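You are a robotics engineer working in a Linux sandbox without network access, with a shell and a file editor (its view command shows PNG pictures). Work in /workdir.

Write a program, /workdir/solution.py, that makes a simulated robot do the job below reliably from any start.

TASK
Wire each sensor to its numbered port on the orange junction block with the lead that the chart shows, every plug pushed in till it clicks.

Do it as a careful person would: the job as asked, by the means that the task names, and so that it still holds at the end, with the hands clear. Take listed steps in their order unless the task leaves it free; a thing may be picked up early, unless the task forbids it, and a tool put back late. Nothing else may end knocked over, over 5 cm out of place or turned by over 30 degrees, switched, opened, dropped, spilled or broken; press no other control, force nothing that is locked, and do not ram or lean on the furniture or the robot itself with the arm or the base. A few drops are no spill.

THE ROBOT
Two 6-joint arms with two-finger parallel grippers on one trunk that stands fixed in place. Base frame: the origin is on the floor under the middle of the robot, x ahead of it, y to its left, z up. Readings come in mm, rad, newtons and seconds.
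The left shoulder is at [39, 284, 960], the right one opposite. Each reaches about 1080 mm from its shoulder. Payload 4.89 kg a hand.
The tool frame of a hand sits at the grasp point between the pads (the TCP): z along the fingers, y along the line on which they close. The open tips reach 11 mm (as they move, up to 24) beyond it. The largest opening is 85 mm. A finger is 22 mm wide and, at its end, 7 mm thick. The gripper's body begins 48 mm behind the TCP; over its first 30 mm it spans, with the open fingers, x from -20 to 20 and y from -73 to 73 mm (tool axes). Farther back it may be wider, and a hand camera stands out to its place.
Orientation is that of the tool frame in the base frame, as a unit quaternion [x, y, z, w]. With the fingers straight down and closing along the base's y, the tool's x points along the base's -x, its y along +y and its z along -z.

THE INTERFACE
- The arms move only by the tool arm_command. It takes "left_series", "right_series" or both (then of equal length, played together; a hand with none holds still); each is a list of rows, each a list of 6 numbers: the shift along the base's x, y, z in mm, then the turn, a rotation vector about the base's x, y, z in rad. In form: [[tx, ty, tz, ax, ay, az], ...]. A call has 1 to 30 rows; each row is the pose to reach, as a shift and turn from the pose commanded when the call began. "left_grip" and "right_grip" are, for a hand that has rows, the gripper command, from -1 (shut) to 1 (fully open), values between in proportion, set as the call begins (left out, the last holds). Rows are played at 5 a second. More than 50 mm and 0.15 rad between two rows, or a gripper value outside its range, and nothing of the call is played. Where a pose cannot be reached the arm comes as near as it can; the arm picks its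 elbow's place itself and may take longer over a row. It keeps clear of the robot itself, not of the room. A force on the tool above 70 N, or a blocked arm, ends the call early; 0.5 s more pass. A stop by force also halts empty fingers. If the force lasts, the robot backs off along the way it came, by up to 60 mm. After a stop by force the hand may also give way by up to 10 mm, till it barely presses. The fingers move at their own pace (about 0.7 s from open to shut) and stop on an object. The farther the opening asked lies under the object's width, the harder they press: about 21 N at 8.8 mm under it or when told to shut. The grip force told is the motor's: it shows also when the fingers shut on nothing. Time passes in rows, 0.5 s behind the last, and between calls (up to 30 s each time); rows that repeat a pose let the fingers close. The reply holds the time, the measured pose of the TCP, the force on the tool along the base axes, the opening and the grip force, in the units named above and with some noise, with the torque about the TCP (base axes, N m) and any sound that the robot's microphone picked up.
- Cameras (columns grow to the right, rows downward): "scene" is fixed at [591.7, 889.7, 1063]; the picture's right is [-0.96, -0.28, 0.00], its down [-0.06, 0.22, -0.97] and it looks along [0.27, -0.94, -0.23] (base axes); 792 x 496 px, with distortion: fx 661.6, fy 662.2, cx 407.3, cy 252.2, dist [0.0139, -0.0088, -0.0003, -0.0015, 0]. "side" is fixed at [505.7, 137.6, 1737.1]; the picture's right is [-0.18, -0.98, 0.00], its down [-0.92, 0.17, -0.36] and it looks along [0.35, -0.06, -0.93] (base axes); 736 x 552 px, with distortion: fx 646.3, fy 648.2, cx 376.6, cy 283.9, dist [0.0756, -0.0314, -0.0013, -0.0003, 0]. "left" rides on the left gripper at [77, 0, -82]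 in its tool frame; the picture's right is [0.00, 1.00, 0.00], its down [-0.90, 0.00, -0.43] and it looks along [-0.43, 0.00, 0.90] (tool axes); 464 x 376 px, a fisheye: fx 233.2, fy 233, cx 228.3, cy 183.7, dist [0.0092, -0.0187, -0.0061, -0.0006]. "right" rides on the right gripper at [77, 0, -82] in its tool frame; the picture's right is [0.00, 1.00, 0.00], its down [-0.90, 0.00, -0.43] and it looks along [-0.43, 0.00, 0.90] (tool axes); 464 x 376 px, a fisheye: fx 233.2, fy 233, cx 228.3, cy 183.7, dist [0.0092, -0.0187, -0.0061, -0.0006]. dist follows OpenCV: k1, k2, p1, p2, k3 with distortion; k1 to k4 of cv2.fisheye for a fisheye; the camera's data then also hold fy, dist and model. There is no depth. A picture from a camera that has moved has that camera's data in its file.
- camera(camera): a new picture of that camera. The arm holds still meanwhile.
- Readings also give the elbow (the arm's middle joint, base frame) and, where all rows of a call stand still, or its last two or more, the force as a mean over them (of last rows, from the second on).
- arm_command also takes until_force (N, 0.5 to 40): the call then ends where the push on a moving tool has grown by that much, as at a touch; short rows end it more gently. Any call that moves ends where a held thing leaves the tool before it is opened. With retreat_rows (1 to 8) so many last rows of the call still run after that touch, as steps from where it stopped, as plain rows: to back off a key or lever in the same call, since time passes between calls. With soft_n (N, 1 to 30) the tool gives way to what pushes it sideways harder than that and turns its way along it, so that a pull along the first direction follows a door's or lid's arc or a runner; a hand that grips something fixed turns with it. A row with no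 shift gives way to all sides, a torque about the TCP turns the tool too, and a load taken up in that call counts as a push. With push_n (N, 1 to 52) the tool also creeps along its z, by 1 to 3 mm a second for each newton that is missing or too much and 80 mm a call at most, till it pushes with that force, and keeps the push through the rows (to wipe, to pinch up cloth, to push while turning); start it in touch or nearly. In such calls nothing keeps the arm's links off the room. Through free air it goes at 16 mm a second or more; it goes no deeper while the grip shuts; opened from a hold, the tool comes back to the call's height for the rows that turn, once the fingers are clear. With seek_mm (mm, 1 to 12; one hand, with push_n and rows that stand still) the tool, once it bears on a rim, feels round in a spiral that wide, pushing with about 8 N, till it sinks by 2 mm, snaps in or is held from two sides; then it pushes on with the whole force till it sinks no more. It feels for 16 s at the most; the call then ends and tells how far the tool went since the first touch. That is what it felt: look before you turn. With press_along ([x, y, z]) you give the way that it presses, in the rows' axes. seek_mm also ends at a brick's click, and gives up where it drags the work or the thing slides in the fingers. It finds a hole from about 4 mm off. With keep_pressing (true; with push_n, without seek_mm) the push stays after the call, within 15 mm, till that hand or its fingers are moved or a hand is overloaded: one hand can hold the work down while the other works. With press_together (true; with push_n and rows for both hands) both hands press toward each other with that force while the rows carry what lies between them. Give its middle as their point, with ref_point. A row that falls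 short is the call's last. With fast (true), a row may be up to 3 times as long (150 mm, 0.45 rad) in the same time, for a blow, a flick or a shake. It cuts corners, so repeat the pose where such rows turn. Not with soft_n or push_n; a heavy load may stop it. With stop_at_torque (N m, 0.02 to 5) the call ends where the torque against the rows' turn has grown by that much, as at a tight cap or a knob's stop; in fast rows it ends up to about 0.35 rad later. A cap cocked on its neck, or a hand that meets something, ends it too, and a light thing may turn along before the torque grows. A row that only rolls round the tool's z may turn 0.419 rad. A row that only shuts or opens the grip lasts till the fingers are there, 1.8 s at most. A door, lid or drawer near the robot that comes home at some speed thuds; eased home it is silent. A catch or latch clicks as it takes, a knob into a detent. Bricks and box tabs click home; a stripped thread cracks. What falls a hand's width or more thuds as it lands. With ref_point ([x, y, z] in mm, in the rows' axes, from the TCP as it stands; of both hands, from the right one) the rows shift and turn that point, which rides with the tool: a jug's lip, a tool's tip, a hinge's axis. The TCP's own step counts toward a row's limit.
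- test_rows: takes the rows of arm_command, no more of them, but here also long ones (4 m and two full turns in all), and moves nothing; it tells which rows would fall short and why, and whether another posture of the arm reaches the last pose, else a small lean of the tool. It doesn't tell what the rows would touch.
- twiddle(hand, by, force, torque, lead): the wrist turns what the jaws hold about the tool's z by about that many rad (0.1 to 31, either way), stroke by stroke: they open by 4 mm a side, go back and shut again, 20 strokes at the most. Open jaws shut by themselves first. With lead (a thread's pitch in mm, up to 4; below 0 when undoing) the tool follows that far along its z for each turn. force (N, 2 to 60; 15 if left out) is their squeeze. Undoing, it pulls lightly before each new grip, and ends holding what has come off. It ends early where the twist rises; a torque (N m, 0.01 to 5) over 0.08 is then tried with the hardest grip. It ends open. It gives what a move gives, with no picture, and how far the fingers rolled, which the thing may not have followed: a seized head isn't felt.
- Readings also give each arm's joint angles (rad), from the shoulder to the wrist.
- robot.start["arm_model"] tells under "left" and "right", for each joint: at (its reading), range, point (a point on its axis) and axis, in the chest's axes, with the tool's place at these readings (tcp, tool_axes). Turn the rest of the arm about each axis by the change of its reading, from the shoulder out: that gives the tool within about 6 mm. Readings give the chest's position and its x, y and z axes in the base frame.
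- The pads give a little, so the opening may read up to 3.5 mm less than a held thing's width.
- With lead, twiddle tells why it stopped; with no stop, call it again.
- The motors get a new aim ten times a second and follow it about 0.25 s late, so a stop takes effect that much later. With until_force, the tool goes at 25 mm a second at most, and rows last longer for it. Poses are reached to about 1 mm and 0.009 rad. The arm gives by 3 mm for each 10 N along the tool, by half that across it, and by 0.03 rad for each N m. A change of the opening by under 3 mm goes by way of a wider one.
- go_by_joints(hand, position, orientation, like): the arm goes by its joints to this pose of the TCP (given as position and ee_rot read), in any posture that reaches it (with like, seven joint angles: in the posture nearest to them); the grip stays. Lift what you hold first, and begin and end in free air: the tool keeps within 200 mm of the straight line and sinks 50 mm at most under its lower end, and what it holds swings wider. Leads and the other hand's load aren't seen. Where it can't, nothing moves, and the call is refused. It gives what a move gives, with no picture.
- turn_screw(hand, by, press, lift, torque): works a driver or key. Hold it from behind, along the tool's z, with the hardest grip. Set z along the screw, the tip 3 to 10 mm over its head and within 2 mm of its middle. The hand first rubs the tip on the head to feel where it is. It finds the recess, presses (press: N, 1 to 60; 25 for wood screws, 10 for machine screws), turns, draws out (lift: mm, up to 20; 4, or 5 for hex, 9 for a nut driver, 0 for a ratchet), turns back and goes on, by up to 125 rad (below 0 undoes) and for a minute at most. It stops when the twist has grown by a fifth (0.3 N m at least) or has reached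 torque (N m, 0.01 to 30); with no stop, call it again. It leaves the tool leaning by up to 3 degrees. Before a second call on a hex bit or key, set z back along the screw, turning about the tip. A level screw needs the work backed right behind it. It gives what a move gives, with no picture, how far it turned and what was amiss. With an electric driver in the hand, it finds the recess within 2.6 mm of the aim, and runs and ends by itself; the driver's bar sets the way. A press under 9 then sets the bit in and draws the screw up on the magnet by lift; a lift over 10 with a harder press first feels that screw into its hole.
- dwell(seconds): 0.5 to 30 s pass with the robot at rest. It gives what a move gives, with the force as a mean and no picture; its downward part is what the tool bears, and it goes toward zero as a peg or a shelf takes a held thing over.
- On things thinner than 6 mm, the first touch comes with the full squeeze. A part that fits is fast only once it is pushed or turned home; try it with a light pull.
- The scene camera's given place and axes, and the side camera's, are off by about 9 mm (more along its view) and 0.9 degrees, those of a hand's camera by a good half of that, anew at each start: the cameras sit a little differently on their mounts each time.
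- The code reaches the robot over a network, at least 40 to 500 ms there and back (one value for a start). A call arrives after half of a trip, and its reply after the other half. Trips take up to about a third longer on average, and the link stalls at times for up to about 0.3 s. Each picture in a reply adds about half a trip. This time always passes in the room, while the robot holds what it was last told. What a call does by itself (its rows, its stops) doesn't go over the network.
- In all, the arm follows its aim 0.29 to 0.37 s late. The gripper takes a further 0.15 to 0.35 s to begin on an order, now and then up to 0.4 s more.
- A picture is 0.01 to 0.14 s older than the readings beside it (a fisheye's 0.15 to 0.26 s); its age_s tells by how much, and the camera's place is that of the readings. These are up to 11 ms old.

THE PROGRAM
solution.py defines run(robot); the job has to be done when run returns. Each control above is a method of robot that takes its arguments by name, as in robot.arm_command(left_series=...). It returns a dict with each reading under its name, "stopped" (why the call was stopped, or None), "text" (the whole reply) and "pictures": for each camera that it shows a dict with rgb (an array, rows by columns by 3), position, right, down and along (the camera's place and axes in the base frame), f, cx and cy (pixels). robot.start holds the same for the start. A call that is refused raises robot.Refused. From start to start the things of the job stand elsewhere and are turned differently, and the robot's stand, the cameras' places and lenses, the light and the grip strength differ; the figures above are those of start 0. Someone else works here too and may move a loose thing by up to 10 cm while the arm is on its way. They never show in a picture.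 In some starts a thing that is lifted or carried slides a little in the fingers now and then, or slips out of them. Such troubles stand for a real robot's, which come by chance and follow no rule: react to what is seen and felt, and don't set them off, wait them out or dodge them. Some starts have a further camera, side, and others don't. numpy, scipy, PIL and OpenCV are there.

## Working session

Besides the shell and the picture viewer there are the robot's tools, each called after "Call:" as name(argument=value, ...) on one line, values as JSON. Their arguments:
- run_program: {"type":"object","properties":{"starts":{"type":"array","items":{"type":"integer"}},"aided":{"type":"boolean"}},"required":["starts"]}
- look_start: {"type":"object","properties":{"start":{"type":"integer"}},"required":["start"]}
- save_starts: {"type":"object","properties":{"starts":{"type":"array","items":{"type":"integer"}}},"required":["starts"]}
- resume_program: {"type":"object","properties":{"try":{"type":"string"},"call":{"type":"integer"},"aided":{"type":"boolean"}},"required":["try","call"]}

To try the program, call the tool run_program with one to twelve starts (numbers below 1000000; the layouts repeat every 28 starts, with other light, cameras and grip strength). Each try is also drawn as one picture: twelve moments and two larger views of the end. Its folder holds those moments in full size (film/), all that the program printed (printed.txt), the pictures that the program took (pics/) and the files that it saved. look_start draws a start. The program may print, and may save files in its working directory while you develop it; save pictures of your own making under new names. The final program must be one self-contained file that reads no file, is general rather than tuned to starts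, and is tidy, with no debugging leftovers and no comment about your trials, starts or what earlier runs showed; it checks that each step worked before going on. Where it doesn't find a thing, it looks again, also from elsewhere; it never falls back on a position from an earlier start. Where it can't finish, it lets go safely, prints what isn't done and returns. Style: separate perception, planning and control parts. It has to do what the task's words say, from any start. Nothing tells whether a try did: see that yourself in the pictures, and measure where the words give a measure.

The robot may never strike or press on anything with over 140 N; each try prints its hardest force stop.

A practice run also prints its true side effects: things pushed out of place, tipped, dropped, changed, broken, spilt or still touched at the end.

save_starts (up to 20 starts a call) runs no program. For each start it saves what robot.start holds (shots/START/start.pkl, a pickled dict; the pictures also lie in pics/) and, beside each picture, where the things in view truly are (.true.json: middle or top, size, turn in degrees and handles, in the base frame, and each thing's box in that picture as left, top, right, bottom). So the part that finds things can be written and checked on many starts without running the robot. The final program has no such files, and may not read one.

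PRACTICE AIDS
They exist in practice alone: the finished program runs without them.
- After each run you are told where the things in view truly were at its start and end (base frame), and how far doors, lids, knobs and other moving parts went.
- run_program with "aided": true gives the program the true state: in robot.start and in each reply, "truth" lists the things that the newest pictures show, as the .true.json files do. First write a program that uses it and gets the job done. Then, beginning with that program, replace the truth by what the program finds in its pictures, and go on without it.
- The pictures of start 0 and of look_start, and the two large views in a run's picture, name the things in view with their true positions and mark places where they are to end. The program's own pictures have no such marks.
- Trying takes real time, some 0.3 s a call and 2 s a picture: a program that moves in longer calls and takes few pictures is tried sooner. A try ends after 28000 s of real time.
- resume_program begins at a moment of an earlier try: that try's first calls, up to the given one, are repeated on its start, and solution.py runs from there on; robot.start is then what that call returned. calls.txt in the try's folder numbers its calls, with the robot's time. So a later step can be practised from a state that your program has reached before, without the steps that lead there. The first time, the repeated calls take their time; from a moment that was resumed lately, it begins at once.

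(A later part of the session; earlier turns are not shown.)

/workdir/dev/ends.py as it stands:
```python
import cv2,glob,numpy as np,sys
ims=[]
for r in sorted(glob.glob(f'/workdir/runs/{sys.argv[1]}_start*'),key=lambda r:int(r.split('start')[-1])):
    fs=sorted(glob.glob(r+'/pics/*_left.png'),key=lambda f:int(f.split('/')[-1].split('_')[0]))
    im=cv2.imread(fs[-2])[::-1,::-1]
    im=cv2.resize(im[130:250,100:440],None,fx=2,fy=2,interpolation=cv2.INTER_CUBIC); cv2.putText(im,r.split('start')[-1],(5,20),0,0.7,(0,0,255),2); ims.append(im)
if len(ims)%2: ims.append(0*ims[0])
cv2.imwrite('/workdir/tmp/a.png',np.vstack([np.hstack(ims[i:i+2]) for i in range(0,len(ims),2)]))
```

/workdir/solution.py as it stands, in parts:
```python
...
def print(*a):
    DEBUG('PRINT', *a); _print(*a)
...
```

```bash
cd /workdir && cut -c1-170 runs/032_start476021/log.txt | grep -v "landed\|close\|THERE"; rm -rf tmp/src_v11 && cp -r src tmp/src_v11 && sh dev/build.sh final && cp solution.py tmp/solution_v11_final.py; grep -n -i "debug\|# DEV\|pickle\|truth\|open(\|trial\|start [0-9]" solution.py; awk 'length>120' solution.py; diff tmp/solution_v10_final.py solution.py; python3 - <<'E'
import ast,re,collections
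s=open('/workdir/solution.py').read(); t=ast.parse(s)
names=collections.Counter(re.findall(r'[A-Za-z_]\w*',s))
for n in ast.walk(t):
    if isinstance(n,(ast.FunctionDef,ast.ClassDef)) and names[n.name]<2: print('unused',n.name)
    if isinstance(n,ast.Name) and isinstance(n.ctx,ast.Store) and names[n.id]<2: print('unused var',n.id)
    if isinstance(n,(ast.Import,ast.ImportFrom)):
        for a in n.names:
            if names[a.asname or a.name]<2: print('unused import',a.name)
E
cat src/14_chart.py
```

```text
[12 2186s] survey 8 pur(-73,101,6;84)0.51
[12 2186s] STEP left pur(-73,101,6;84)0.51 LAY DOWN -20 cost 10.9 at 39 open 26 pitch 72 yaw 0 roll -0
[19 2253s] grip cost 11.0 at 39 open 26 pitch 72 yaw 0 roll 0
[21 2256s] gap 14.6 21.9 [ 0.18 -0.11  0.33]
[24 2269s] lay pur(0,175,9;-31)0.00 err [ 73.3 -73.8   2.3] tilt 102/67 ang 117
[27 2284s] TUG stopped in row 20 (l [-1.4  2.3 -1.6] [860.3 -45.9 921.5]
[30 2290s] TUG stopped in row 10 (l [-1.4  2.2 -1.1] [852.8 -43.4 941. ]
[33 2295s] TUG stopped in row 9 (le [-1.5  1.5 -0.9] [852.  -44.3 938.9]
[41 2324s] PRINT Trying again: the left hand was held up.
[63 2381s] survey 8 pur(-55,100,8;102)0.52
[63 2381s] STEP right pur(-55,100,8;102)0.52 LAY DOWN -20 cost 3.4 at 127 open 26 pitch 55 yaw 0 roll 0
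[68 2408s] grip cost 3.4 at 127 open 26 pitch 55 yaw 0 roll 0
[70 2411s] gap 3.5 21.6 [-0.08 -0.04  0.03]
[74 2427s] lay pur(160,130,0;110)0.00 err [129.4 145.3 -49.4] tilt 90/1
[101 2503s] survey 8 pur(165,162,0;102)0.68
[101 2503s] STEP right pur(165,162,0;102)0.68 PLUG IN -20 cost 0.0 at 33 open 26 pitch 45 yaw 0 roll 0
[108 2526s] grip cost 0.0 at 33 open 26 pitch 45 yaw 0 roll -0
[110 2530s] gap 14.5 21.7 [-0.07 -0.03 -0.26]
[124 2580s] held 0.66 dtip [0.32 0.58 1.07] dang 0.4 prior err [ 0.1  0.1 -0.7] tilt 0/0 ang 2 seen err [0.6 0.5 0.3] tilt 0/0 ang 2 F [ 0.2  0.2 -0.4]
[130 2597s] low [1.24 0.57 1.21] [-0.5  0.3 -0.4]
[132 2600s] touch [-0.02 -0.4  -1.5 ] [ 0.   0.4 -0.1]
[133 2600s] heard snap
[133 2603s] push 10.95 [-0.41 -0.29  9.84] ['snap']
[154 2653s] survey 8
[162 2688s] PRINT []
1883c1883,1884
<                 grip = best_grip(step.plug, FOR_PLUGGING if step.action == PLUG_IN else FOR_LIFTING, bench, arm, 9.5)
---
>                 style = FOR_PLUGGING if step.action == PLUG_IN else FOR_LIFTING
>                 grip = best_grip(step.plug, style, bench, arm, max(9.5, step.grip.cost + 2))
unused run
# ---- The chart -----------------------------------------------------------------------
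# Each row has a swatch in the sensor's colour, a line in the lead's, and an orange field with the port's number.

@dataclass
class Wire:
    colour: str
    sockets: list


@dataclass
class Chart:
    board: Box
    wires: list


def find_number_fields(views):
    """The middles of the chart's orange number fields, from the bottom up."""
    def fields(view):
        hulls = [cv2.moments(cv2.convexHull(pixels.astype(np.int32))) for pixels in view.blobs("orange", 100)]
        return [(np.array([hull["m10"], hull["m01"]]) / hull["m00"], hull["m00"]) for hull in hulls if hull["m00"]]

    first, second = views
    places = []
    for (a, area), (b, _) in product(fields(first), fields(second)):
        place = triangulate([(first, a), (second, b)])
        size = np.sqrt(area) * np.linalg.norm(place - first.pose.place) / first.focal[0]
        if np.linalg.norm(first.project(place) - a) < 2 and 25 < size < 55:
            places.append(place)
    columns = [[p for p in places if np.linalg.norm(np.cross(p - a, unit(b - a))) < 6]
               for a, b in product(places, places) if b[2] - a[2] > 20]
    return np.array(sorted(max(columns, key=len, default=[]), key=lambda place: place[2]))


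def chart_pose(views, places):
    """The frame of the chart's face at its column of number fields, swung about it till both views agree."""
    upward = unit(places[-1] - places[0])
    rightward = unit(np.cross(upward, UP))
    axes = np.column_stack([rightward, upward, np.cross(rightward, upward)])

    def agreement(pose):
        grid = plane_grid(pose, np.arange(-360.0, 30, 2), np.arange(-110.0, 110, 2))
        shown = views[0].shows(grid) & views[1].shows(grid)
        a, b = (cv2.GaussianBlur(view.sample(view.rgb.min(axis=2), grid), (0, 0), 1.5)[shown] for view in views)
        return unit(a - a.mean()) @ unit(b - b.mean())

    swings = np.arange(-0.2, 0.2, 0.008)
    return max((Pose(places.mean(axis=0), turn(swing * UP) @ axes) for swing in swings), key=agreement)


def read_row(views, row):
    """The sensor's colour, the lead's colour and the number's glyph of the row with its number field at a pose."""
    def picture(xs, ys):
        grid = plane_grid(row, xs, ys)
        weights = np.array([view.shows(grid) / np.linalg.norm(grid - view.pose.place, axis=-1) ** 12 for view in views])
        if not weights.any(axis=0).all():
            raise Trouble("a part of the chart is hidden")
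        shares = weights / weights.sum(axis=0)
        return sum(view.sample(view.rgb, grid) * share[..., None] for view, share in zip(views, shares))

    strip = picture(-np.arange(35.0, 280), np.arange(-13.0, 14))
    strip /= np.median(strip[-6:], axis=(0, 1))
    paleness = strip.min(axis=2)
    line = np.argmin(ndimage.uniform_filter1d(paleness[:, :40].mean(axis=1), 5))
    swatches, count = ndimage.label(ndimage.binary_erosion(paleness[3:-3].max(axis=0) < 0.85, iterations=5))
    if count == 0:
        raise Trouble("a row of the chart has no sensor")
    number = picture(np.arange(-16.0, 16, 0.5), -np.arange(-15.5, 15.6, 0.5))[..., 2]
    number -= np.minimum(number[:, :4], number[:, -4:]).mean(axis=1, keepdims=True)
    return (colour_name(np.median(strip[4:-4, swatches == count], axis=(0, 1))),
            colour_name(np.median(strip[line, :40], axis=0)),
            glyph(ramp(number, 0.1, number.max())))


def read_chart(views, panel):
    """Which sockets each lead has to join, and where the chart stands."""
    places = find_number_fields(views)
    if len(places) != len(panel.sensors):
        raise Trouble(f"{len(places)} rows are seen on the chart, and {len(panel.sensors)} sensors")
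    face = chart_pose(views, places)
    sensors, leads, numbers = zip(*(read_row(views, Pose(place, face.axes)) for place in places))
    if set(sensors) != set(panel.sensors) or len(set(leads)) != len(leads):
        raise Trouble(f"the chart's colours do not match the sensors: {sensors}, {leads}")
    likeness = np.array(numbers) @ np.array(panel.numbers).T
    DEBUG(sensors, leads, likeness.max(1), np.sort(likeness, 1)[:, -2], likeness.argmax(1))  # DEV
    rows, ports = linear_sum_assignment(-likeness)
    if len(rows) < len(places) or likeness[rows, ports].min() < 0.55:
        raise Trouble("the chart's numbers do not match the open ports")
    wires = [Wire(leads[row], [panel.sensors[sensors[row]], panel.ports[port]]) for row, port in zip(rows, ports)]
    return Chart(Box(Pose(face.to_base(CHART_MIDDLE), face.axes), CHART_HALF_SIZE), wires)
```

Call:
run_program(starts=[2808,2815,2821,28021,28022,28025,280018,280026,280027,840000,840001,840004])

```text
start 2808: the program ran to its end; ended at 2399 s after 799 calls; force stops 0; side effects: none; picture: runs/033_start2808/film.png
truly, at the start (base frame, mm): yellow lead middle [942.0, 31.0, 748.0]; yellow plug middle [998.0, -102.0, 747.0], turned -151.0 degrees; yellow plug middle [1036.0, -77.0, 747.0], turned -152.0 degrees; green lead middle [880.0, -482.0, 743.0]; green plug middle [862.0, -338.0, 747.0], turned 176.0 degrees; green plug middle [907.0, -340.0, 747.0], turned 176.0 degrees; black lead middle [963.0, 237.0, 743.0]; black plug middle [905.0, 104.0, 747.0], turned 163.0 degrees; black plug middle [949.0, 93.0, 747.0], turned 164.0 degrees; blue lead middle [922.0, -174.0, 743.0]; blue plug middle [872.0, -40.0, 747.0], turned -166.0 degrees; blue plug middle [915.0, -27.0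, 747.0], turned -166.0 degrees; purple lead middle [1042.0, -402.0, 743.0]; purple plug middle [971.0, -276.0, 747.0], turned -161.0 degrees; purple plug middle [1013.0, -260.0, 747.0], turned -161.0 degrees
truly, at the end (base frame, mm): yellow lead middle [733.0, 107.0, 811.0]; yellow plug middle [800.0, 170.0, 797.0], turned -179.0 degrees; yellow plug middle [800.0, -10.0, 797.0], turned -115.0 degrees; green lead middle [878.0, 8.0, 841.0]; green plug middle [800.0, -91.0, 797.0], turned 89.0 degrees; green plug middle [800.0, 104.0, 797.0], turned 0.0 degrees; black lead middle [865.0, -111.0, 822.0]; black plug middle [800.0, 30.0, 797.0], turned 90.0 degrees; black plug middle [800.0, -245.0, 797.0], turned 173.0 degrees; blue lead middle [725.0, -278.0, 822.0]; blue plug middle [800.0, -310.0, 797.0], turned 0.0 degrees; blue plug middle [800.0, -171.0, 797.0], turned -45.0 degrees; purple lead middle [857.0, -219.0, 859.0]; purple plug middle [800.0, -375.0, 797.0], turned 7.0 degrees; purple plug middle [800.0, -51.0, 797.0], turned -44.0 degrees
Every sensor is wired.

start 2815: the program ran to its end; ended at 2226 s after 684 calls; force stops 0; side effects: none; picture: runs/033_start2815/film.png
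truly, at the start (base frame, mm): yellow lead middle [903.0, 380.0, 744.0]; yellow plug middle [915.0, 239.0, 747.0], turned -165.0 degrees; yellow plug middle [959.0, 242.0, 747.0], turned -168.0 degrees; green lead middle [892.0, -277.0, 743.0]; green plug middle [823.0, -149.0, 747.0], turned -164.0 degrees; green plug middle [867.0, -135.0, 747.0], turned 116.0 degrees; black lead middle [842.0, 389.0, 744.0]; black plug middle [819.0, 239.0, 747.0], turned 176.0 degrees; black plug middle [849.0, 256.0, 747.0], turned 173.0 degrees; blue lead middle [856.0, -56.0, 744.0]; blue plug middle [842.0, 63.0, 747.0], turned 174.0 degrees; blue plug middle [887.0, 59.0, 747.0], turned 174.0 degrees; purple lead middle [932.0, -288.0, 745.0]; purple plug middle [923.0, -142.0, 747.0], turned -176.0 degrees; purple plug middle [976.0, -149.0, 747.0], turned 169.0 degrees
truly, at the end (base frame, mm): yellow lead middle [832.0, 244.0, 840.0]; yellow plug middle [750.0, 320.0, 797.0], turned 180.0 degrees; yellow plug middle [750.0, 140.0, 797.0], turned -127.0 degrees; green lead middle [833.0, 159.0, 845.0]; green plug middle [750.0, 60.0, 797.0], turned 44.0 degrees; green plug middle [750.0, 255.0, 797.0], turned 0.0 degrees; black lead middle [821.0, 44.0, 826.0]; black plug middle [750.0, 180.0, 797.0], turned 135.0 degrees; black plug middle [750.0, -95.0, 797.0], turned -173.0 degrees; blue lead middle [671.0, -112.0, 857.0]; blue plug middle [750.0, -160.0, 797.0], turned 0.0 degrees; blue plug middle [749.0, -20.0, 797.0], turned 0.0 degrees; purple lead middle [801.0, -76.0, 854.0]; purple plug middle [750.0, -225.0, 797.0], turned -172.0 degrees; purple plug middle [750.0, 100.0, 796.0], turned -105.0 degrees; wiring chart middle [1130.0, -30.0, 873.0], turned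 -98.0 degrees
Every sensor is wired.

start 2821: the program ran to its end; ended at 2890 s after 861 calls; force stops 0; side effects: none; picture: runs/033_start2821/film.png
truly, at the start (base frame, mm): yellow lead middle [956.0, 151.0, 743.0]; yellow plug middle [910.0, 13.0, 747.0], turned 169.0 degrees; yellow plug middle [955.0, 6.0, 747.0], turned 169.0 degrees; green lead middle [855.0, -435.0, 744.0]; green plug middle [821.0, -290.0, 747.0], turned -176.0 degrees; green plug middle [864.0, -295.0, 747.0], turned 115.0 degrees; black lead middle [834.0, 282.0, 743.0]; black plug middle [809.0, 139.0, 747.0], turned 177.0 degrees; black plug middle [854.0, 139.0, 747.0], turned 177.0 degrees; blue lead middle [836.0, -187.0, 743.0]; blue plug middle [833.0, -71.0, 747.0], turned -166.0 degrees; blue plug middle [876.0, -59.0, 747.0], turned -165.0 degrees; purple lead middle [912.0, -447.0, 744.0]; purple plug middle [929.0, -305.0, 747.0], turned 165.0 degrees; purple plug middle [958.0, -309.0, 747.0], turned 168.0 degrees
truly, at the end (base frame, mm): yellow lead middle [825.0, 87.0, 807.0]; yellow plug middle [750.0, 170.0, 797.0], turned 179.0 degrees; yellow plug middle [750.0, -10.0, 797.0], turned -128.0 degrees; green lead middle [708.0, 49.0, 808.0]; green plug middle [749.0, -90.0, 797.0], turned 2.0 degrees; green plug middle [750.0, 105.0, 797.0], turned 0.0 degrees; black lead middle [814.0, -109.0, 814.0]; black plug middle [749.0, 30.0, 798.0], turned 132.0 degrees; black plug middle [750.0, -245.0, 797.0], turned 172.0 degrees; blue lead middle [684.0, -281.0, 827.0]; blue plug middle [750.0, -310.0, 797.0], turned 0.0 degrees; blue plug middle [750.0, -170.0, 797.0], turned -45.0 degrees; purple lead middle [727.0, -180.0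, 828.0]; purple plug middle [750.0, -375.0, 797.0], turned 112.0 degrees; purple plug middle [750.0, -50.0, 797.0], turned -138.0 degrees; wiring chart middle [1101.0, -26.0, 873.0], turned -92.0 degrees
Every sensor is wired.

start 28021: the program ran to its end; ended at 2509 s after 796 calls; force stops 0; side effects: none; picture: runs/033_start28021/film.png
truly, at the start (base frame, mm): yellow lead middle [956.0, 151.0, 743.0]; yellow plug middle [910.0, 13.0, 747.0], turned 169.0 degrees; yellow plug middle [955.0, 6.0, 747.0], turned 169.0 degrees; green lead middle [855.0, -435.0, 744.0]; green plug middle [821.0, -290.0, 747.0], turned -176.0 degrees; green plug middle [864.0, -295.0, 747.0], turned 115.0 degrees; black lead middle [834.0, 282.0, 743.0]; black plug middle [809.0, 139.0, 747.0], turned 177.0 degrees; black plug middle [854.0, 139.0, 747.0], turned 177.0 degrees; blue lead middle [836.0, -187.0, 743.0]; blue plug middle [833.0, -71.0, 747.0], turned -166.0 degrees; blue plug middle [876.0, -59.0, 747.0], turned -165.0 degrees; purple lead middle [912.0, -447.0, 744.0]; purple plug middle [929.0, -305.0, 747.0], turned 165.0 degrees; purple plug middle [958.0, -309.0, 747.0], turned 168.0 degrees
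truly, at the end (base frame, mm): yellow lead middle [824.0, 92.0, 806.0]; yellow plug middle [750.0, 170.0, 797.0], turned 180.0 degrees; yellow plug middle [750.0, -10.0, 797.0], turned -127.0 degrees; green lead middle [827.0, -5.0, 825.0]; green plug middle [750.0, -90.0, 797.0], turned -135.0 degrees; green plug middle [750.0, 105.0, 797.0], turned -1.0 degrees; black lead middle [818.0, -129.0, 820.0]; black plug middle [750.0, 29.0, 797.0], turned 135.0 degrees; black plug middle [750.0, -245.0, 797.0], turned 169.0 degrees; blue lead middle [681.0, -278.0, 832.0]; blue plug middle [750.0, -310.0, 797.0], turned 0.0 degrees; blue plug middle [750.0, -170.0, 797.0], turned -46.0 degrees; purple lead middle [772.0, -211.0, 832.0]; purple plug middle [750.0, -50.0, 797.0], turned -134.0 degrees; purple plug middle [749.0, -375.0, 797.0], turned 68.0 degrees; wiring chart middle [1101.0, -26.0, 873.0], turned -92.0 degrees
Trying again: the right hand was held up.
Every sensor is wired.

start 28022: the program ran to its end; ended at 2948 s after 905 calls; force stops 0; side effects: none; picture: runs/033_start28022/film.png
truly, at the start (base frame, mm): yellow lead middle [917.0, 39.0, 750.0]; yellow plug middle [957.0, -99.0, 747.0], turned -154.0 degrees; yellow plug middle [997.0, -77.0, 747.0], turned -151.0 degrees; green lead middle [895.0, -482.0, 743.0]; green plug middle [877.0, -338.0, 747.0], turned 177.0 degrees; green plug middle [922.0, -340.0, 747.0], turned 177.0 degrees; black lead middle [1031.0, 143.0, 743.0]; black plug middle [961.0, 16.0, 747.0], turned 157.0 degrees; black plug middle [1003.0, 0.0, 747.0], turned 158.0 degrees; blue lead middle [878.0, -130.0, 743.0]; blue plug middle [867.0, 16.0, 747.0], turned 170.0 degrees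; blue plug middle [911.0, 8.0, 747.0], turned 167.0 degrees; purple lead middle [970.0, -411.0, 743.0]; purple plug middle [944.0, -269.0, 747.0], turned 180.0 degrees; purple plug middle [989.0, -268.0, 747.0], turned 179.0 degrees
truly, at the end (base frame, mm): yellow lead middle [734.0, 97.0, 797.0]; yellow plug middle [799.0, 170.0, 797.0], turned -180.0 degrees; yellow plug middle [800.0, -10.0, 797.0], turned -131.0 degrees; green lead middle [882.0, 6.0, 863.0]; green plug middle [800.0, -90.0, 797.0], turned 45.0 degrees; green plug middle [800.0, 105.0, 797.0], turned -1.0 degrees; black lead middle [812.0, -137.0, 857.0]; black plug middle [800.0, 29.0, 797.0], turned 170.0 degrees; black plug middle [800.0, -245.0, 797.0], turned -25.0 degrees; blue lead middle [719.0, -259.0, 815.0]; blue plug middle [800.0, -310.0, 797.0], turned 1.0 degrees; blue plug middle [800.0, -170.0, 797.0], turned -45.0 degrees; purple lead middle [857.0, -219.0, 858.0]; purple plug middle [800.0, -375.0, 797.0], turned 0.0 degrees; purple plug middle [800.0, -50.0, 797.0], turned -46.0 degrees; wiring chart middle [1164.0, -137.0, 873.0], turned -94.0 degrees
Every sensor is wired.

start 28025: the program ran to its end; ended at 2743 s after 847 calls; force stops 0; side effects: none; picture: runs/033_start28025/film.png
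truly, at the start (base frame, mm): yellow lead middle [1020.0, 263.0, 743.0]; yellow plug middle [994.0, 126.0, 747.0], turned -179.0 degrees; yellow plug middle [1038.0, 115.0, 747.0], turned 178.0 degrees; green lead middle [877.0, -313.0, 744.0]; green plug middle [874.0, -167.0, 747.0], turned 168.0 degrees; green plug middle [909.0, -173.0, 748.0], turned -96.0 degrees; black lead middle [973.0, 398.0, 743.0]; black plug middle [907.0, 270.0, 747.0], turned 155.0 degrees; black plug middle [922.0, 266.0, 747.0], turned 153.0 degrees; blue lead middle [956.0, -100.0, 744.0]; blue plug middle [884.0, 25.0, 747.0], turned -162.0 degrees; blue plug middle [927.0, 42.0, 747.0], turned -161.0 degrees; purple lead middle [952.0, -223.0, 743.0]; purple plug middle [1018.0, -94.0, 747.0], turned 142.0 degrees; purple plug middle [1055.0, -121.0, 747.0], turned 143.0 degrees
truly, at the end (base frame, mm): yellow lead middle [883.0, 239.0, 842.0]; yellow plug middle [800.0, 320.0, 797.0], turned -179.0 degrees; yellow plug middle [800.0, 140.0, 797.0], turned -135.0 degrees; green lead middle [882.0, 160.0, 847.0]; green plug middle [800.0, 60.0, 797.0], turned 47.0 degrees; green plug middle [800.0, 255.0, 797.0], turned 0.0 degrees; black lead middle [873.0, 42.0, 848.0]; black plug middle [800.0, 180.0, 797.0], turned 134.0 degrees; black plug middle [800.0, -95.0, 797.0], turned 180.0 degrees; blue lead middle [740.0, -136.0, 821.0]; blue plug middle [800.0, -160.0, 797.0], turned 1.0 degrees; blue plug middle [800.0, -21.0, 797.0], turned -45.0 degrees; purple lead middle [862.0, -70.0, 842.0]; purple plug middle [801.0, -225.0, 797.0], turned 15.0 degrees; purple plug middle [800.0, 100.0, 797.0], turned -46.0 degrees
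Trying again: the fingers met something beside the green plug.
Trying again: the fingers met something beside the green plug.
Trying again: the fingers met something beside the green plug.
Every sensor is wired.

start 280018: the program ran to its end; ended at 2305 s after 694 calls; force stops 0; side effects: none; picture: runs/033_start280018/film.png
truly, at the start (base frame, mm): yellow lead middle [1054.0, 256.0, 743.0]; yellow plug middle [976.0, 134.0, 747.0], turned 150.0 degrees; yellow plug middle [1017.0, 116.0, 747.0], turned 155.0 degrees; green lead middle [922.0, -381.0, 743.0]; green plug middle [891.0, -245.0, 747.0], turned -178.0 degrees; green plug middle [922.0, -233.0, 747.0], turned 177.0 degrees; black lead middle [972.0, 168.0, 745.0]; black plug middle [963.0, 26.0, 747.0], turned 177.0 degrees; black plug middle [1008.0, 25.0, 747.0], turned 176.0 degrees; blue lead middle [893.0, -104.0, 743.0]; blue plug middle [876.0, 42.0, 747.0], turned 166.0 degrees; blue plug middle [920.0, 33.0, 747.0], turned 167.0 degrees; purple lead middle [917.0, -364.0, 745.0]; purple plug middle [988.0, -225.0, 747.0], turned 158.0 degrees; purple plug middle [1029.0, -287.0, 747.0], turned 147.0 degrees
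truly, at the end (base frame, mm): yellow lead middle [881.0, 142.0, 824.0]; yellow plug middle [800.0, 220.0, 797.0], turned -179.0 degrees; yellow plug middle [800.0, 40.0, 797.0], turned -134.0 degrees; green lead middle [842.0, 33.0, 828.0]; green plug middle [800.0, -41.0, 797.0], turned -170.0 degrees; green plug middle [801.0, 155.0, 797.0], turned 0.0 degrees; black lead middle [871.0, -46.0, 837.0]; black plug middle [800.0, 80.0, 797.0], turned -179.0 degrees; black plug middle [800.0, -195.0, 797.0], turned 172.0 degrees; blue lead middle [724.0, -224.0, 830.0]; blue plug middle [799.0, -260.0, 797.0], turned 0.0 degrees; blue plug middle [800.0, -120.0, 797.0], turned -90.0 degrees; purple lead middle [852.0, -172.0, 869.0]; purple plug middle [800.0, -325.0, 797.0], turned -174.0 degrees; purple plug middle [800.0, 0.0, 797.0], turned -91.0 degrees; wiring chart middle [1190.0, -141.0, 873.0], turned -102.0 degrees
Trying again: the fingers stopped 0.2 mm apart at the green lead.
Every sensor is wired.

start 280026: the program ran to its end; ended at 2088 s after 721 calls; force stops 0; side effects: none; picture: runs/033_start280026/film.png
truly, at the start (base frame, mm): yellow lead middle [927.0, 297.0, 755.0]; yellow plug middle [911.0, 154.0, 747.0], turned 176.0 degrees; yellow plug middle [945.0, 156.0, 747.0], turned -171.0 degrees; green lead middle [925.0, -374.0, 743.0]; green plug middle [843.0, -254.0, 747.0], turned -157.0 degrees; green plug middle [884.0, -235.0, 747.0], turned -157.0 degrees; black lead middle [901.0, 336.0, 744.0]; black plug middle [825.0, 211.0, 747.0], turned 154.0 degrees; black plug middle [861.0, 200.0, 747.0], turned 156.0 degrees; blue lead middle [892.0, -97.0, 743.0]; blue plug middle [892.0, 38.0,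 747.0], turned -175.0 degrees; blue plug middle [936.0, 43.0, 747.0], turned -175.0 degrees; purple lead middle [958.0, -241.0, 743.0]; purple plug middle [918.0, -102.0, 747.0], turned -175.0 degrees; purple plug middle [963.0, -96.0, 747.0], turned -175.0 degrees
truly, at the end (base frame, mm): yellow lead middle [835.0, 190.0, 843.0]; yellow plug middle [750.0, 270.0, 797.0], turned 180.0 degrees; yellow plug middle [750.0, 90.0, 797.0], turned -128.0 degrees; green lead middle [833.0, 107.0, 845.0]; green plug middle [750.0, 10.0, 797.0], turned 45.0 degrees; green plug middle [751.0, 205.0, 797.0], turned -1.0 degrees; black lead middle [815.0, 5.0, 810.0]; black plug middle [749.0, 130.0, 797.0], turned 137.0 degrees; black plug middle [751.0, -144.0, 797.0], turned -180.0 degrees; blue lead middle [828.0, -170.0, 824.0]; blue plug middle [750.0, -210.0, 797.0], turned -1.0 degrees; blue plug middle [750.0, -70.0, 797.0], turned -45.0 degrees; purple lead middle [808.0, -118.0, 859.0]; purple plug middle [750.0, -275.0, 797.0], turned 0.0 degrees; purple plug middle [750.0, 50.0, 796.0], turned -46.0 degrees; wiring chart middle [1111.0, 93.0, 873.0], turned -95.0 degrees
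Every sensor is wired.

start 280027: the program ran to its end; ended at 1853 s after 620 calls; force stops 0; side effects: none; picture: runs/033_start280027/film.png
truly, at the start (base frame, mm): yellow lead middle [902.0, 148.0, 743.0]; yellow plug middle [925.0, 2.0, 747.0], turned -149.0 degrees; yellow plug middle [962.0, 27.0, 747.0], turned -148.0 degrees; green lead middle [860.0, -386.0, 744.0]; green plug middle [823.0, -247.0, 747.0], turned -175.0 degrees; green plug middle [867.0, -240.0, 748.0], turned -86.0 degrees; black lead middle [844.0, 299.0, 743.0]; black plug middle [813.0, 157.0, 747.0], turned 175.0 degrees; black plug middle [857.0, 155.0, 747.0], turned 175.0 degrees; blue lead middle [866.0, -210.0, 743.0]; blue plug middle [822.0, -72.0, 747.0], turned -173.0 degrees; blue plug middle [866.0, -65.0, 747.0], turned -173.0 degrees; purple lead middle [978.0, -288.0, 743.0]; purple plug middle [911.0, -159.0, 747.0], turned -163.0 degrees; purple plug middle [953.0, -145.0, 747.0], turned -163.0 degrees
truly, at the end (base frame, mm): yellow lead middle [835.0, 128.0, 845.0]; yellow plug middle [750.0, 219.0, 797.0], turned -180.0 degrees; yellow plug middle [750.0, 40.0, 797.0], turned -136.0 degrees; green lead middle [833.0, 60.0, 848.0]; green plug middle [750.0, -40.0, 797.0], turned 45.0 degrees; green plug middle [750.0, 155.0, 797.0], turned 0.0 degrees; black lead middle [817.0, -63.0, 827.0]; black plug middle [750.0, 80.0, 796.0], turned 90.0 degrees; black plug middle [750.0, -195.0, 797.0], turned 159.0 degrees; blue lead middle [696.0, -240.0, 822.0]; blue plug middle [749.0, -261.0, 797.0], turned 0.0 degrees; blue plug middle [750.0, -120.0, 797.0], turned -45.0 degrees; purple lead middle [809.0, -169.0, 860.0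]; purple plug middle [750.0, -325.0, 797.0], turned 0.0 degrees; purple plug middle [750.0, 0.0, 797.0], turned -45.0 degrees; wiring chart middle [1149.0, 64.0, 873.0], turned -82.0 degrees
Every sensor is wired.

start 840000: the program ran to its end; ended at 1880 s after 626 calls; force stops 0; side effects: none; picture: runs/033_start840000/film.png
truly, at the start (base frame, mm): yellow lead middle [986.0, 301.0, 743.0]; yellow plug middle [974.0, 156.0, 747.0], turned -178.0 degrees; yellow plug middle [1019.0, 160.0, 747.0], turned -177.0 degrees; green lead middle [868.0, -322.0, 743.0]; green plug middle [879.0, -177.0, 747.0], turned 165.0 degrees; green plug middle [923.0, -187.0, 747.0], turned 165.0 degrees; black lead middle [922.0, 400.0, 743.0]; black plug middle [913.0, 256.0, 747.0], turned -177.0 degrees; black plug middle [957.0, 260.0, 747.0], turned -176.0 degrees; blue lead middle [921.0, -10.0, 743.0]; blue plug middle [873.0, 127.0, 747.0], turned -172.0 degrees; blue plug middle [918.0, 135.0, 747.0], turned -172.0 degrees; purple lead middle [1012.0, -200.0, 743.0]; purple plug middle [974.0, -64.0, 747.0], turned -172.0 degrees; purple plug middle [1012.0, -54.0, 747.0], turned -168.0 degrees
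truly, at the end (base frame, mm): yellow lead middle [885.0, 239.0, 840.0]; yellow plug middle [800.0, 320.0, 797.0], turned 179.0 degrees; yellow plug middle [800.0, 140.0, 797.0], turned -128.0 degrees; green lead middle [882.0, 157.0, 845.0]; green plug middle [800.0, 60.0, 797.0], turned 44.0 degrees; green plug middle [800.0, 255.0, 797.0], turned -1.0 degrees; black lead middle [863.0, 40.0, 814.0]; black plug middle [800.0, 180.0, 797.0], turned 90.0 degrees; black plug middle [800.0, -95.0, 797.0], turned 180.0 degrees; blue lead middle [726.0, -136.0, 829.0]; blue plug middle [799.0, -160.0, 797.0], turned 0.0 degrees; blue plug middle [799.0, -20.0, 797.0], turned -46.0 degrees; purple lead middle [858.0, -68.0, 856.0]; purple plug middle [800.0, -225.0, 797.0], turned 14.0 degrees; purple plug middle [799.0, 100.0, 797.0], turned -45.0 degrees; wiring chart middle [1183.0, -47.0, 873.0], turned -102.0 degrees
Every sensor is wired.

start 840001: the program ran to its end; ended at 1965 s after 628 calls; force stops 0; side effects: none; picture: runs/033_start840001/film.png
truly, at the start (base frame, mm): yellow lead middle [997.0, 371.0, 743.0]; yellow plug middle [914.0, 252.0, 747.0], turned 152.0 degrees; yellow plug middle [954.0, 232.0, 747.0], turned 152.0 degrees; green lead middle [808.0, -297.0, 743.0]; green plug middle [830.0, -151.0, 747.0], turned 79.0 degrees; green plug middle [871.0, -170.0, 747.0], turned 153.0 degrees; black lead middle [849.0, 453.0, 743.0]; black plug middle [812.0, 312.0, 747.0], turned 173.0 degrees; black plug middle [857.0, 308.0, 747.0], turned 173.0 degrees; blue lead middle [856.0, -62.0, 743.0]; blue plug middle [817.0, 57.0, 747.0], turned -178.0 degrees; blue plug middle [862.0, 59.0, 747.0], turned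 -179.0 degrees; purple lead middle [928.0, -282.0, 743.0]; purple plug middle [931.0, -137.0, 747.0], turned 168.0 degrees; purple plug middle [975.0, -145.0, 747.0], turned 168.0 degrees
truly, at the end (base frame, mm): yellow lead middle [835.0, 239.0, 857.0]; yellow plug middle [750.0, 320.0, 797.0], turned -180.0 degrees; yellow plug middle [750.0, 140.0, 797.0], turned -136.0 degrees; green lead middle [831.0, 161.0, 854.0]; green plug middle [750.0, 60.0, 797.0], turned 45.0 degrees; green plug middle [750.0, 255.0, 797.0], turned -1.0 degrees; black lead middle [819.0, 43.0, 827.0]; black plug middle [750.0, 180.0, 797.0], turned 135.0 degrees; black plug middle [750.0, -95.0, 797.0], turned -165.0 degrees; blue lead middle [670.0, -101.0, 827.0]; blue plug middle [749.0, -160.0, 797.0], turned 0.0 degrees; blue plug middle [749.0, -20.0, 797.0], turned -21.0 degrees; purple lead middle [806.0, -70.0, 860.0]; purple plug middle [750.0, -225.0, 797.0], turned 0.0 degrees; purple plug middle [750.0, 100.0, 797.0], turned -52.0 degrees; wiring chart middle [1113.0, -17.0, 873.0], turned -87.0 degrees
Every sensor is wired.

start 840004: the program ran to its end; ended at 2075 s after 668 calls; force stops 0; side effects: none; picture: runs/033_start840004/film.png
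truly, at the start (base frame, mm): yellow lead middle [999.0, 225.0, 743.0]; yellow plug middle [947.0, 90.0, 747.0], turned 166.0 degrees; yellow plug middle [991.0, 80.0, 747.0], turned 166.0 degrees; green lead middle [880.0, -323.0, 743.0]; green plug middle [887.0, -178.0, 747.0], turned 167.0 degrees; green plug middle [931.0, -187.0, 747.0], turned 167.0 degrees; black lead middle [936.0, 419.0, 743.0]; black plug middle [910.0, 277.0, 747.0], turned 177.0 degrees; black plug middle [955.0, 276.0, 747.0], turned 177.0 degrees; blue lead middle [874.0, 42.0, 743.0]; blue plug middle [886.0, 188.0, 747.0], turned 157.0 degrees; blue plug middle [928.0, 173.0, 747.0], turned 158.0 degrees; purple lead middle [1004.0, -210.0, 743.0]; purple plug middle [971.0, -69.0, 747.0], turned -177.0 degrees; purple plug middle [1016.0, -66.0, 747.0], turned -178.0 degrees
truly, at the end (base frame, mm): yellow lead middle [885.0, 238.0, 839.0]; yellow plug middle [800.0, 320.0, 797.0], turned -179.0 degrees; yellow plug middle [800.0, 140.0, 797.0], turned -127.0 degrees; green lead middle [881.0, 160.0, 836.0]; green plug middle [800.0, 60.0, 797.0], turned 77.0 degrees; green plug middle [800.0, 255.0, 797.0], turned 0.0 degrees; black lead middle [868.0, 51.0, 817.0]; black plug middle [800.0, 181.0, 797.0], turned 90.0 degrees; black plug middle [800.0, -94.0, 797.0], turned 159.0 degrees; blue lead middle [722.0, -110.0, 813.0]; blue plug middle [799.0, -160.0, 797.0], turned 2.0 degrees; blue plug middle [800.0, -20.0, 797.0], turned -45.0 degrees; purple lead middle [860.0, -69.0, 855.0]; purple plug middle [800.0, -225.0, 797.0], turned -1.0 degrees; purple plug middle [800.0, 100.0, 797.0], turned -48.0 degrees
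Every sensor is wired.
```

```bash
cd /workdir && cmp solution.py tmp/solution_v11_final.py && echo same && python3 -c "import ast;ast.parse(open('solution.py').read());print('parses')" && wc -l solution.py && python3 dev/ends.py 033; ls -la tmp/a.png
```

```text
same
parses
2139 solution.py
-rw-r--r-- 1 agent agent 2501974 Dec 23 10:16 tmp/a.png
```

View /workdir/tmp/a.png

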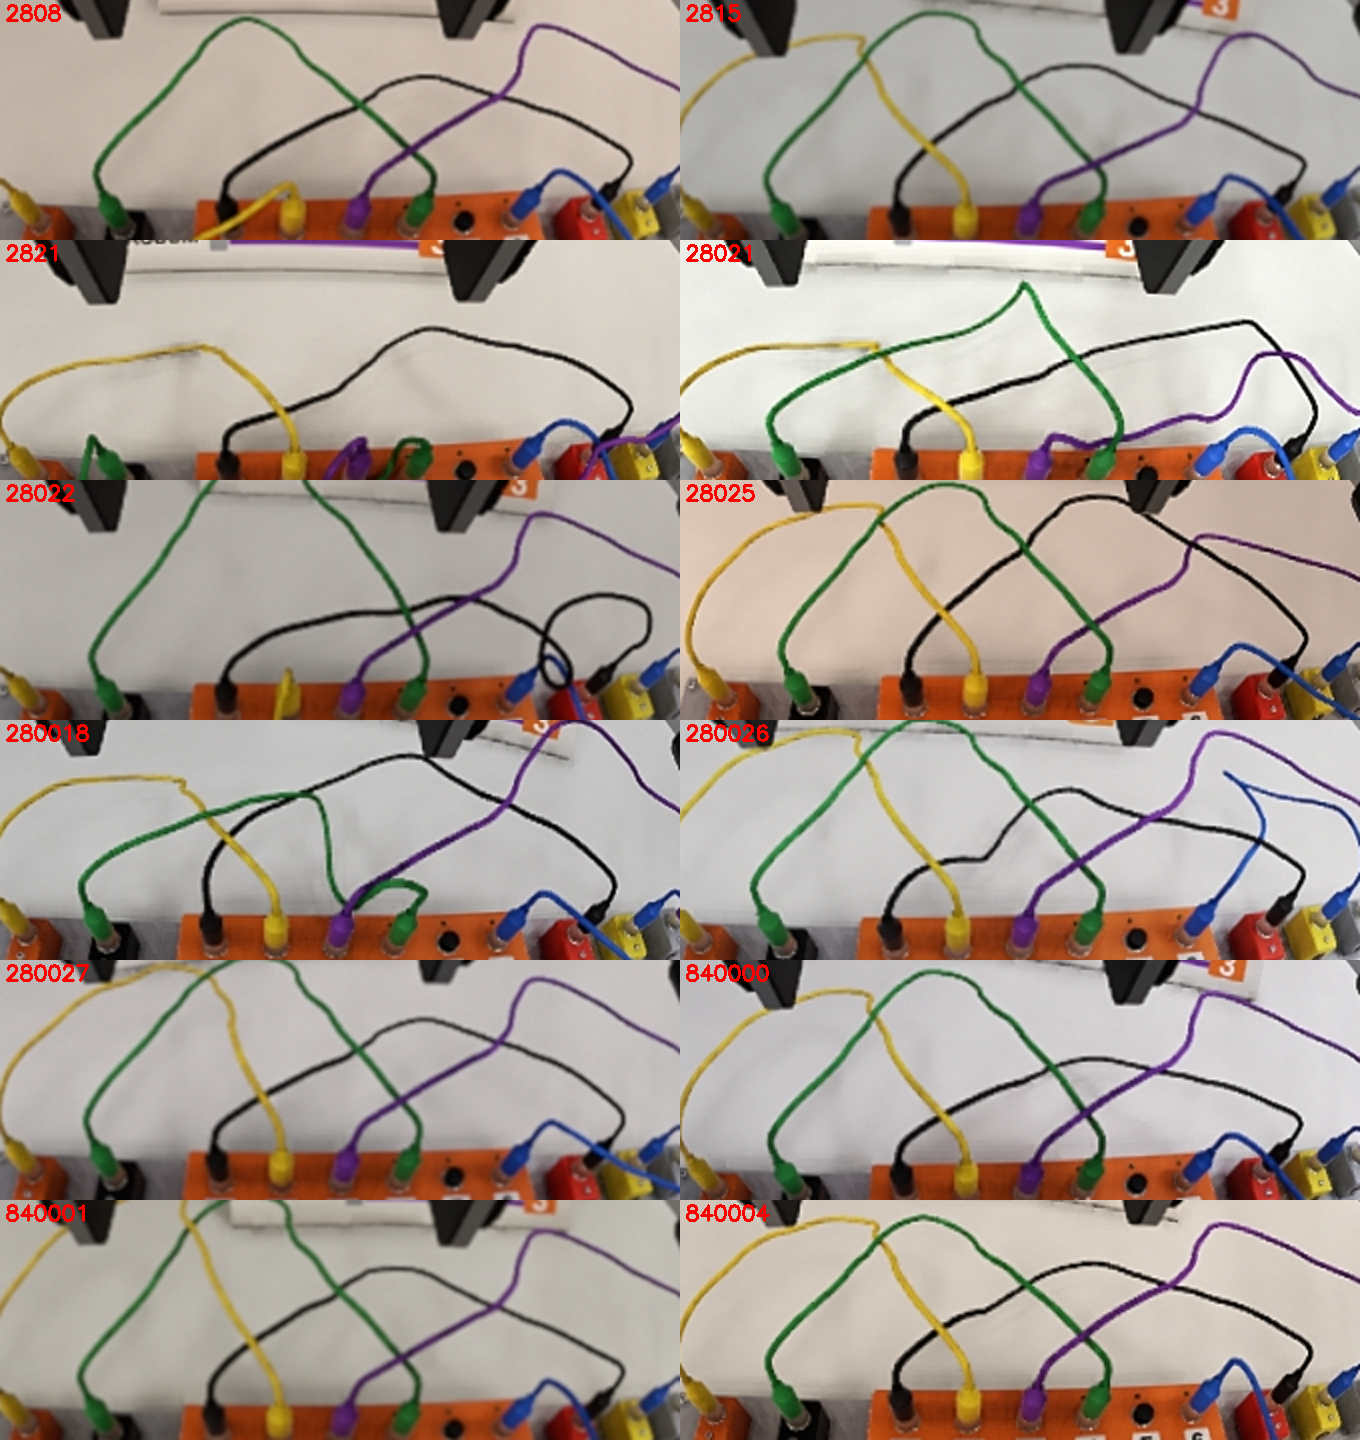

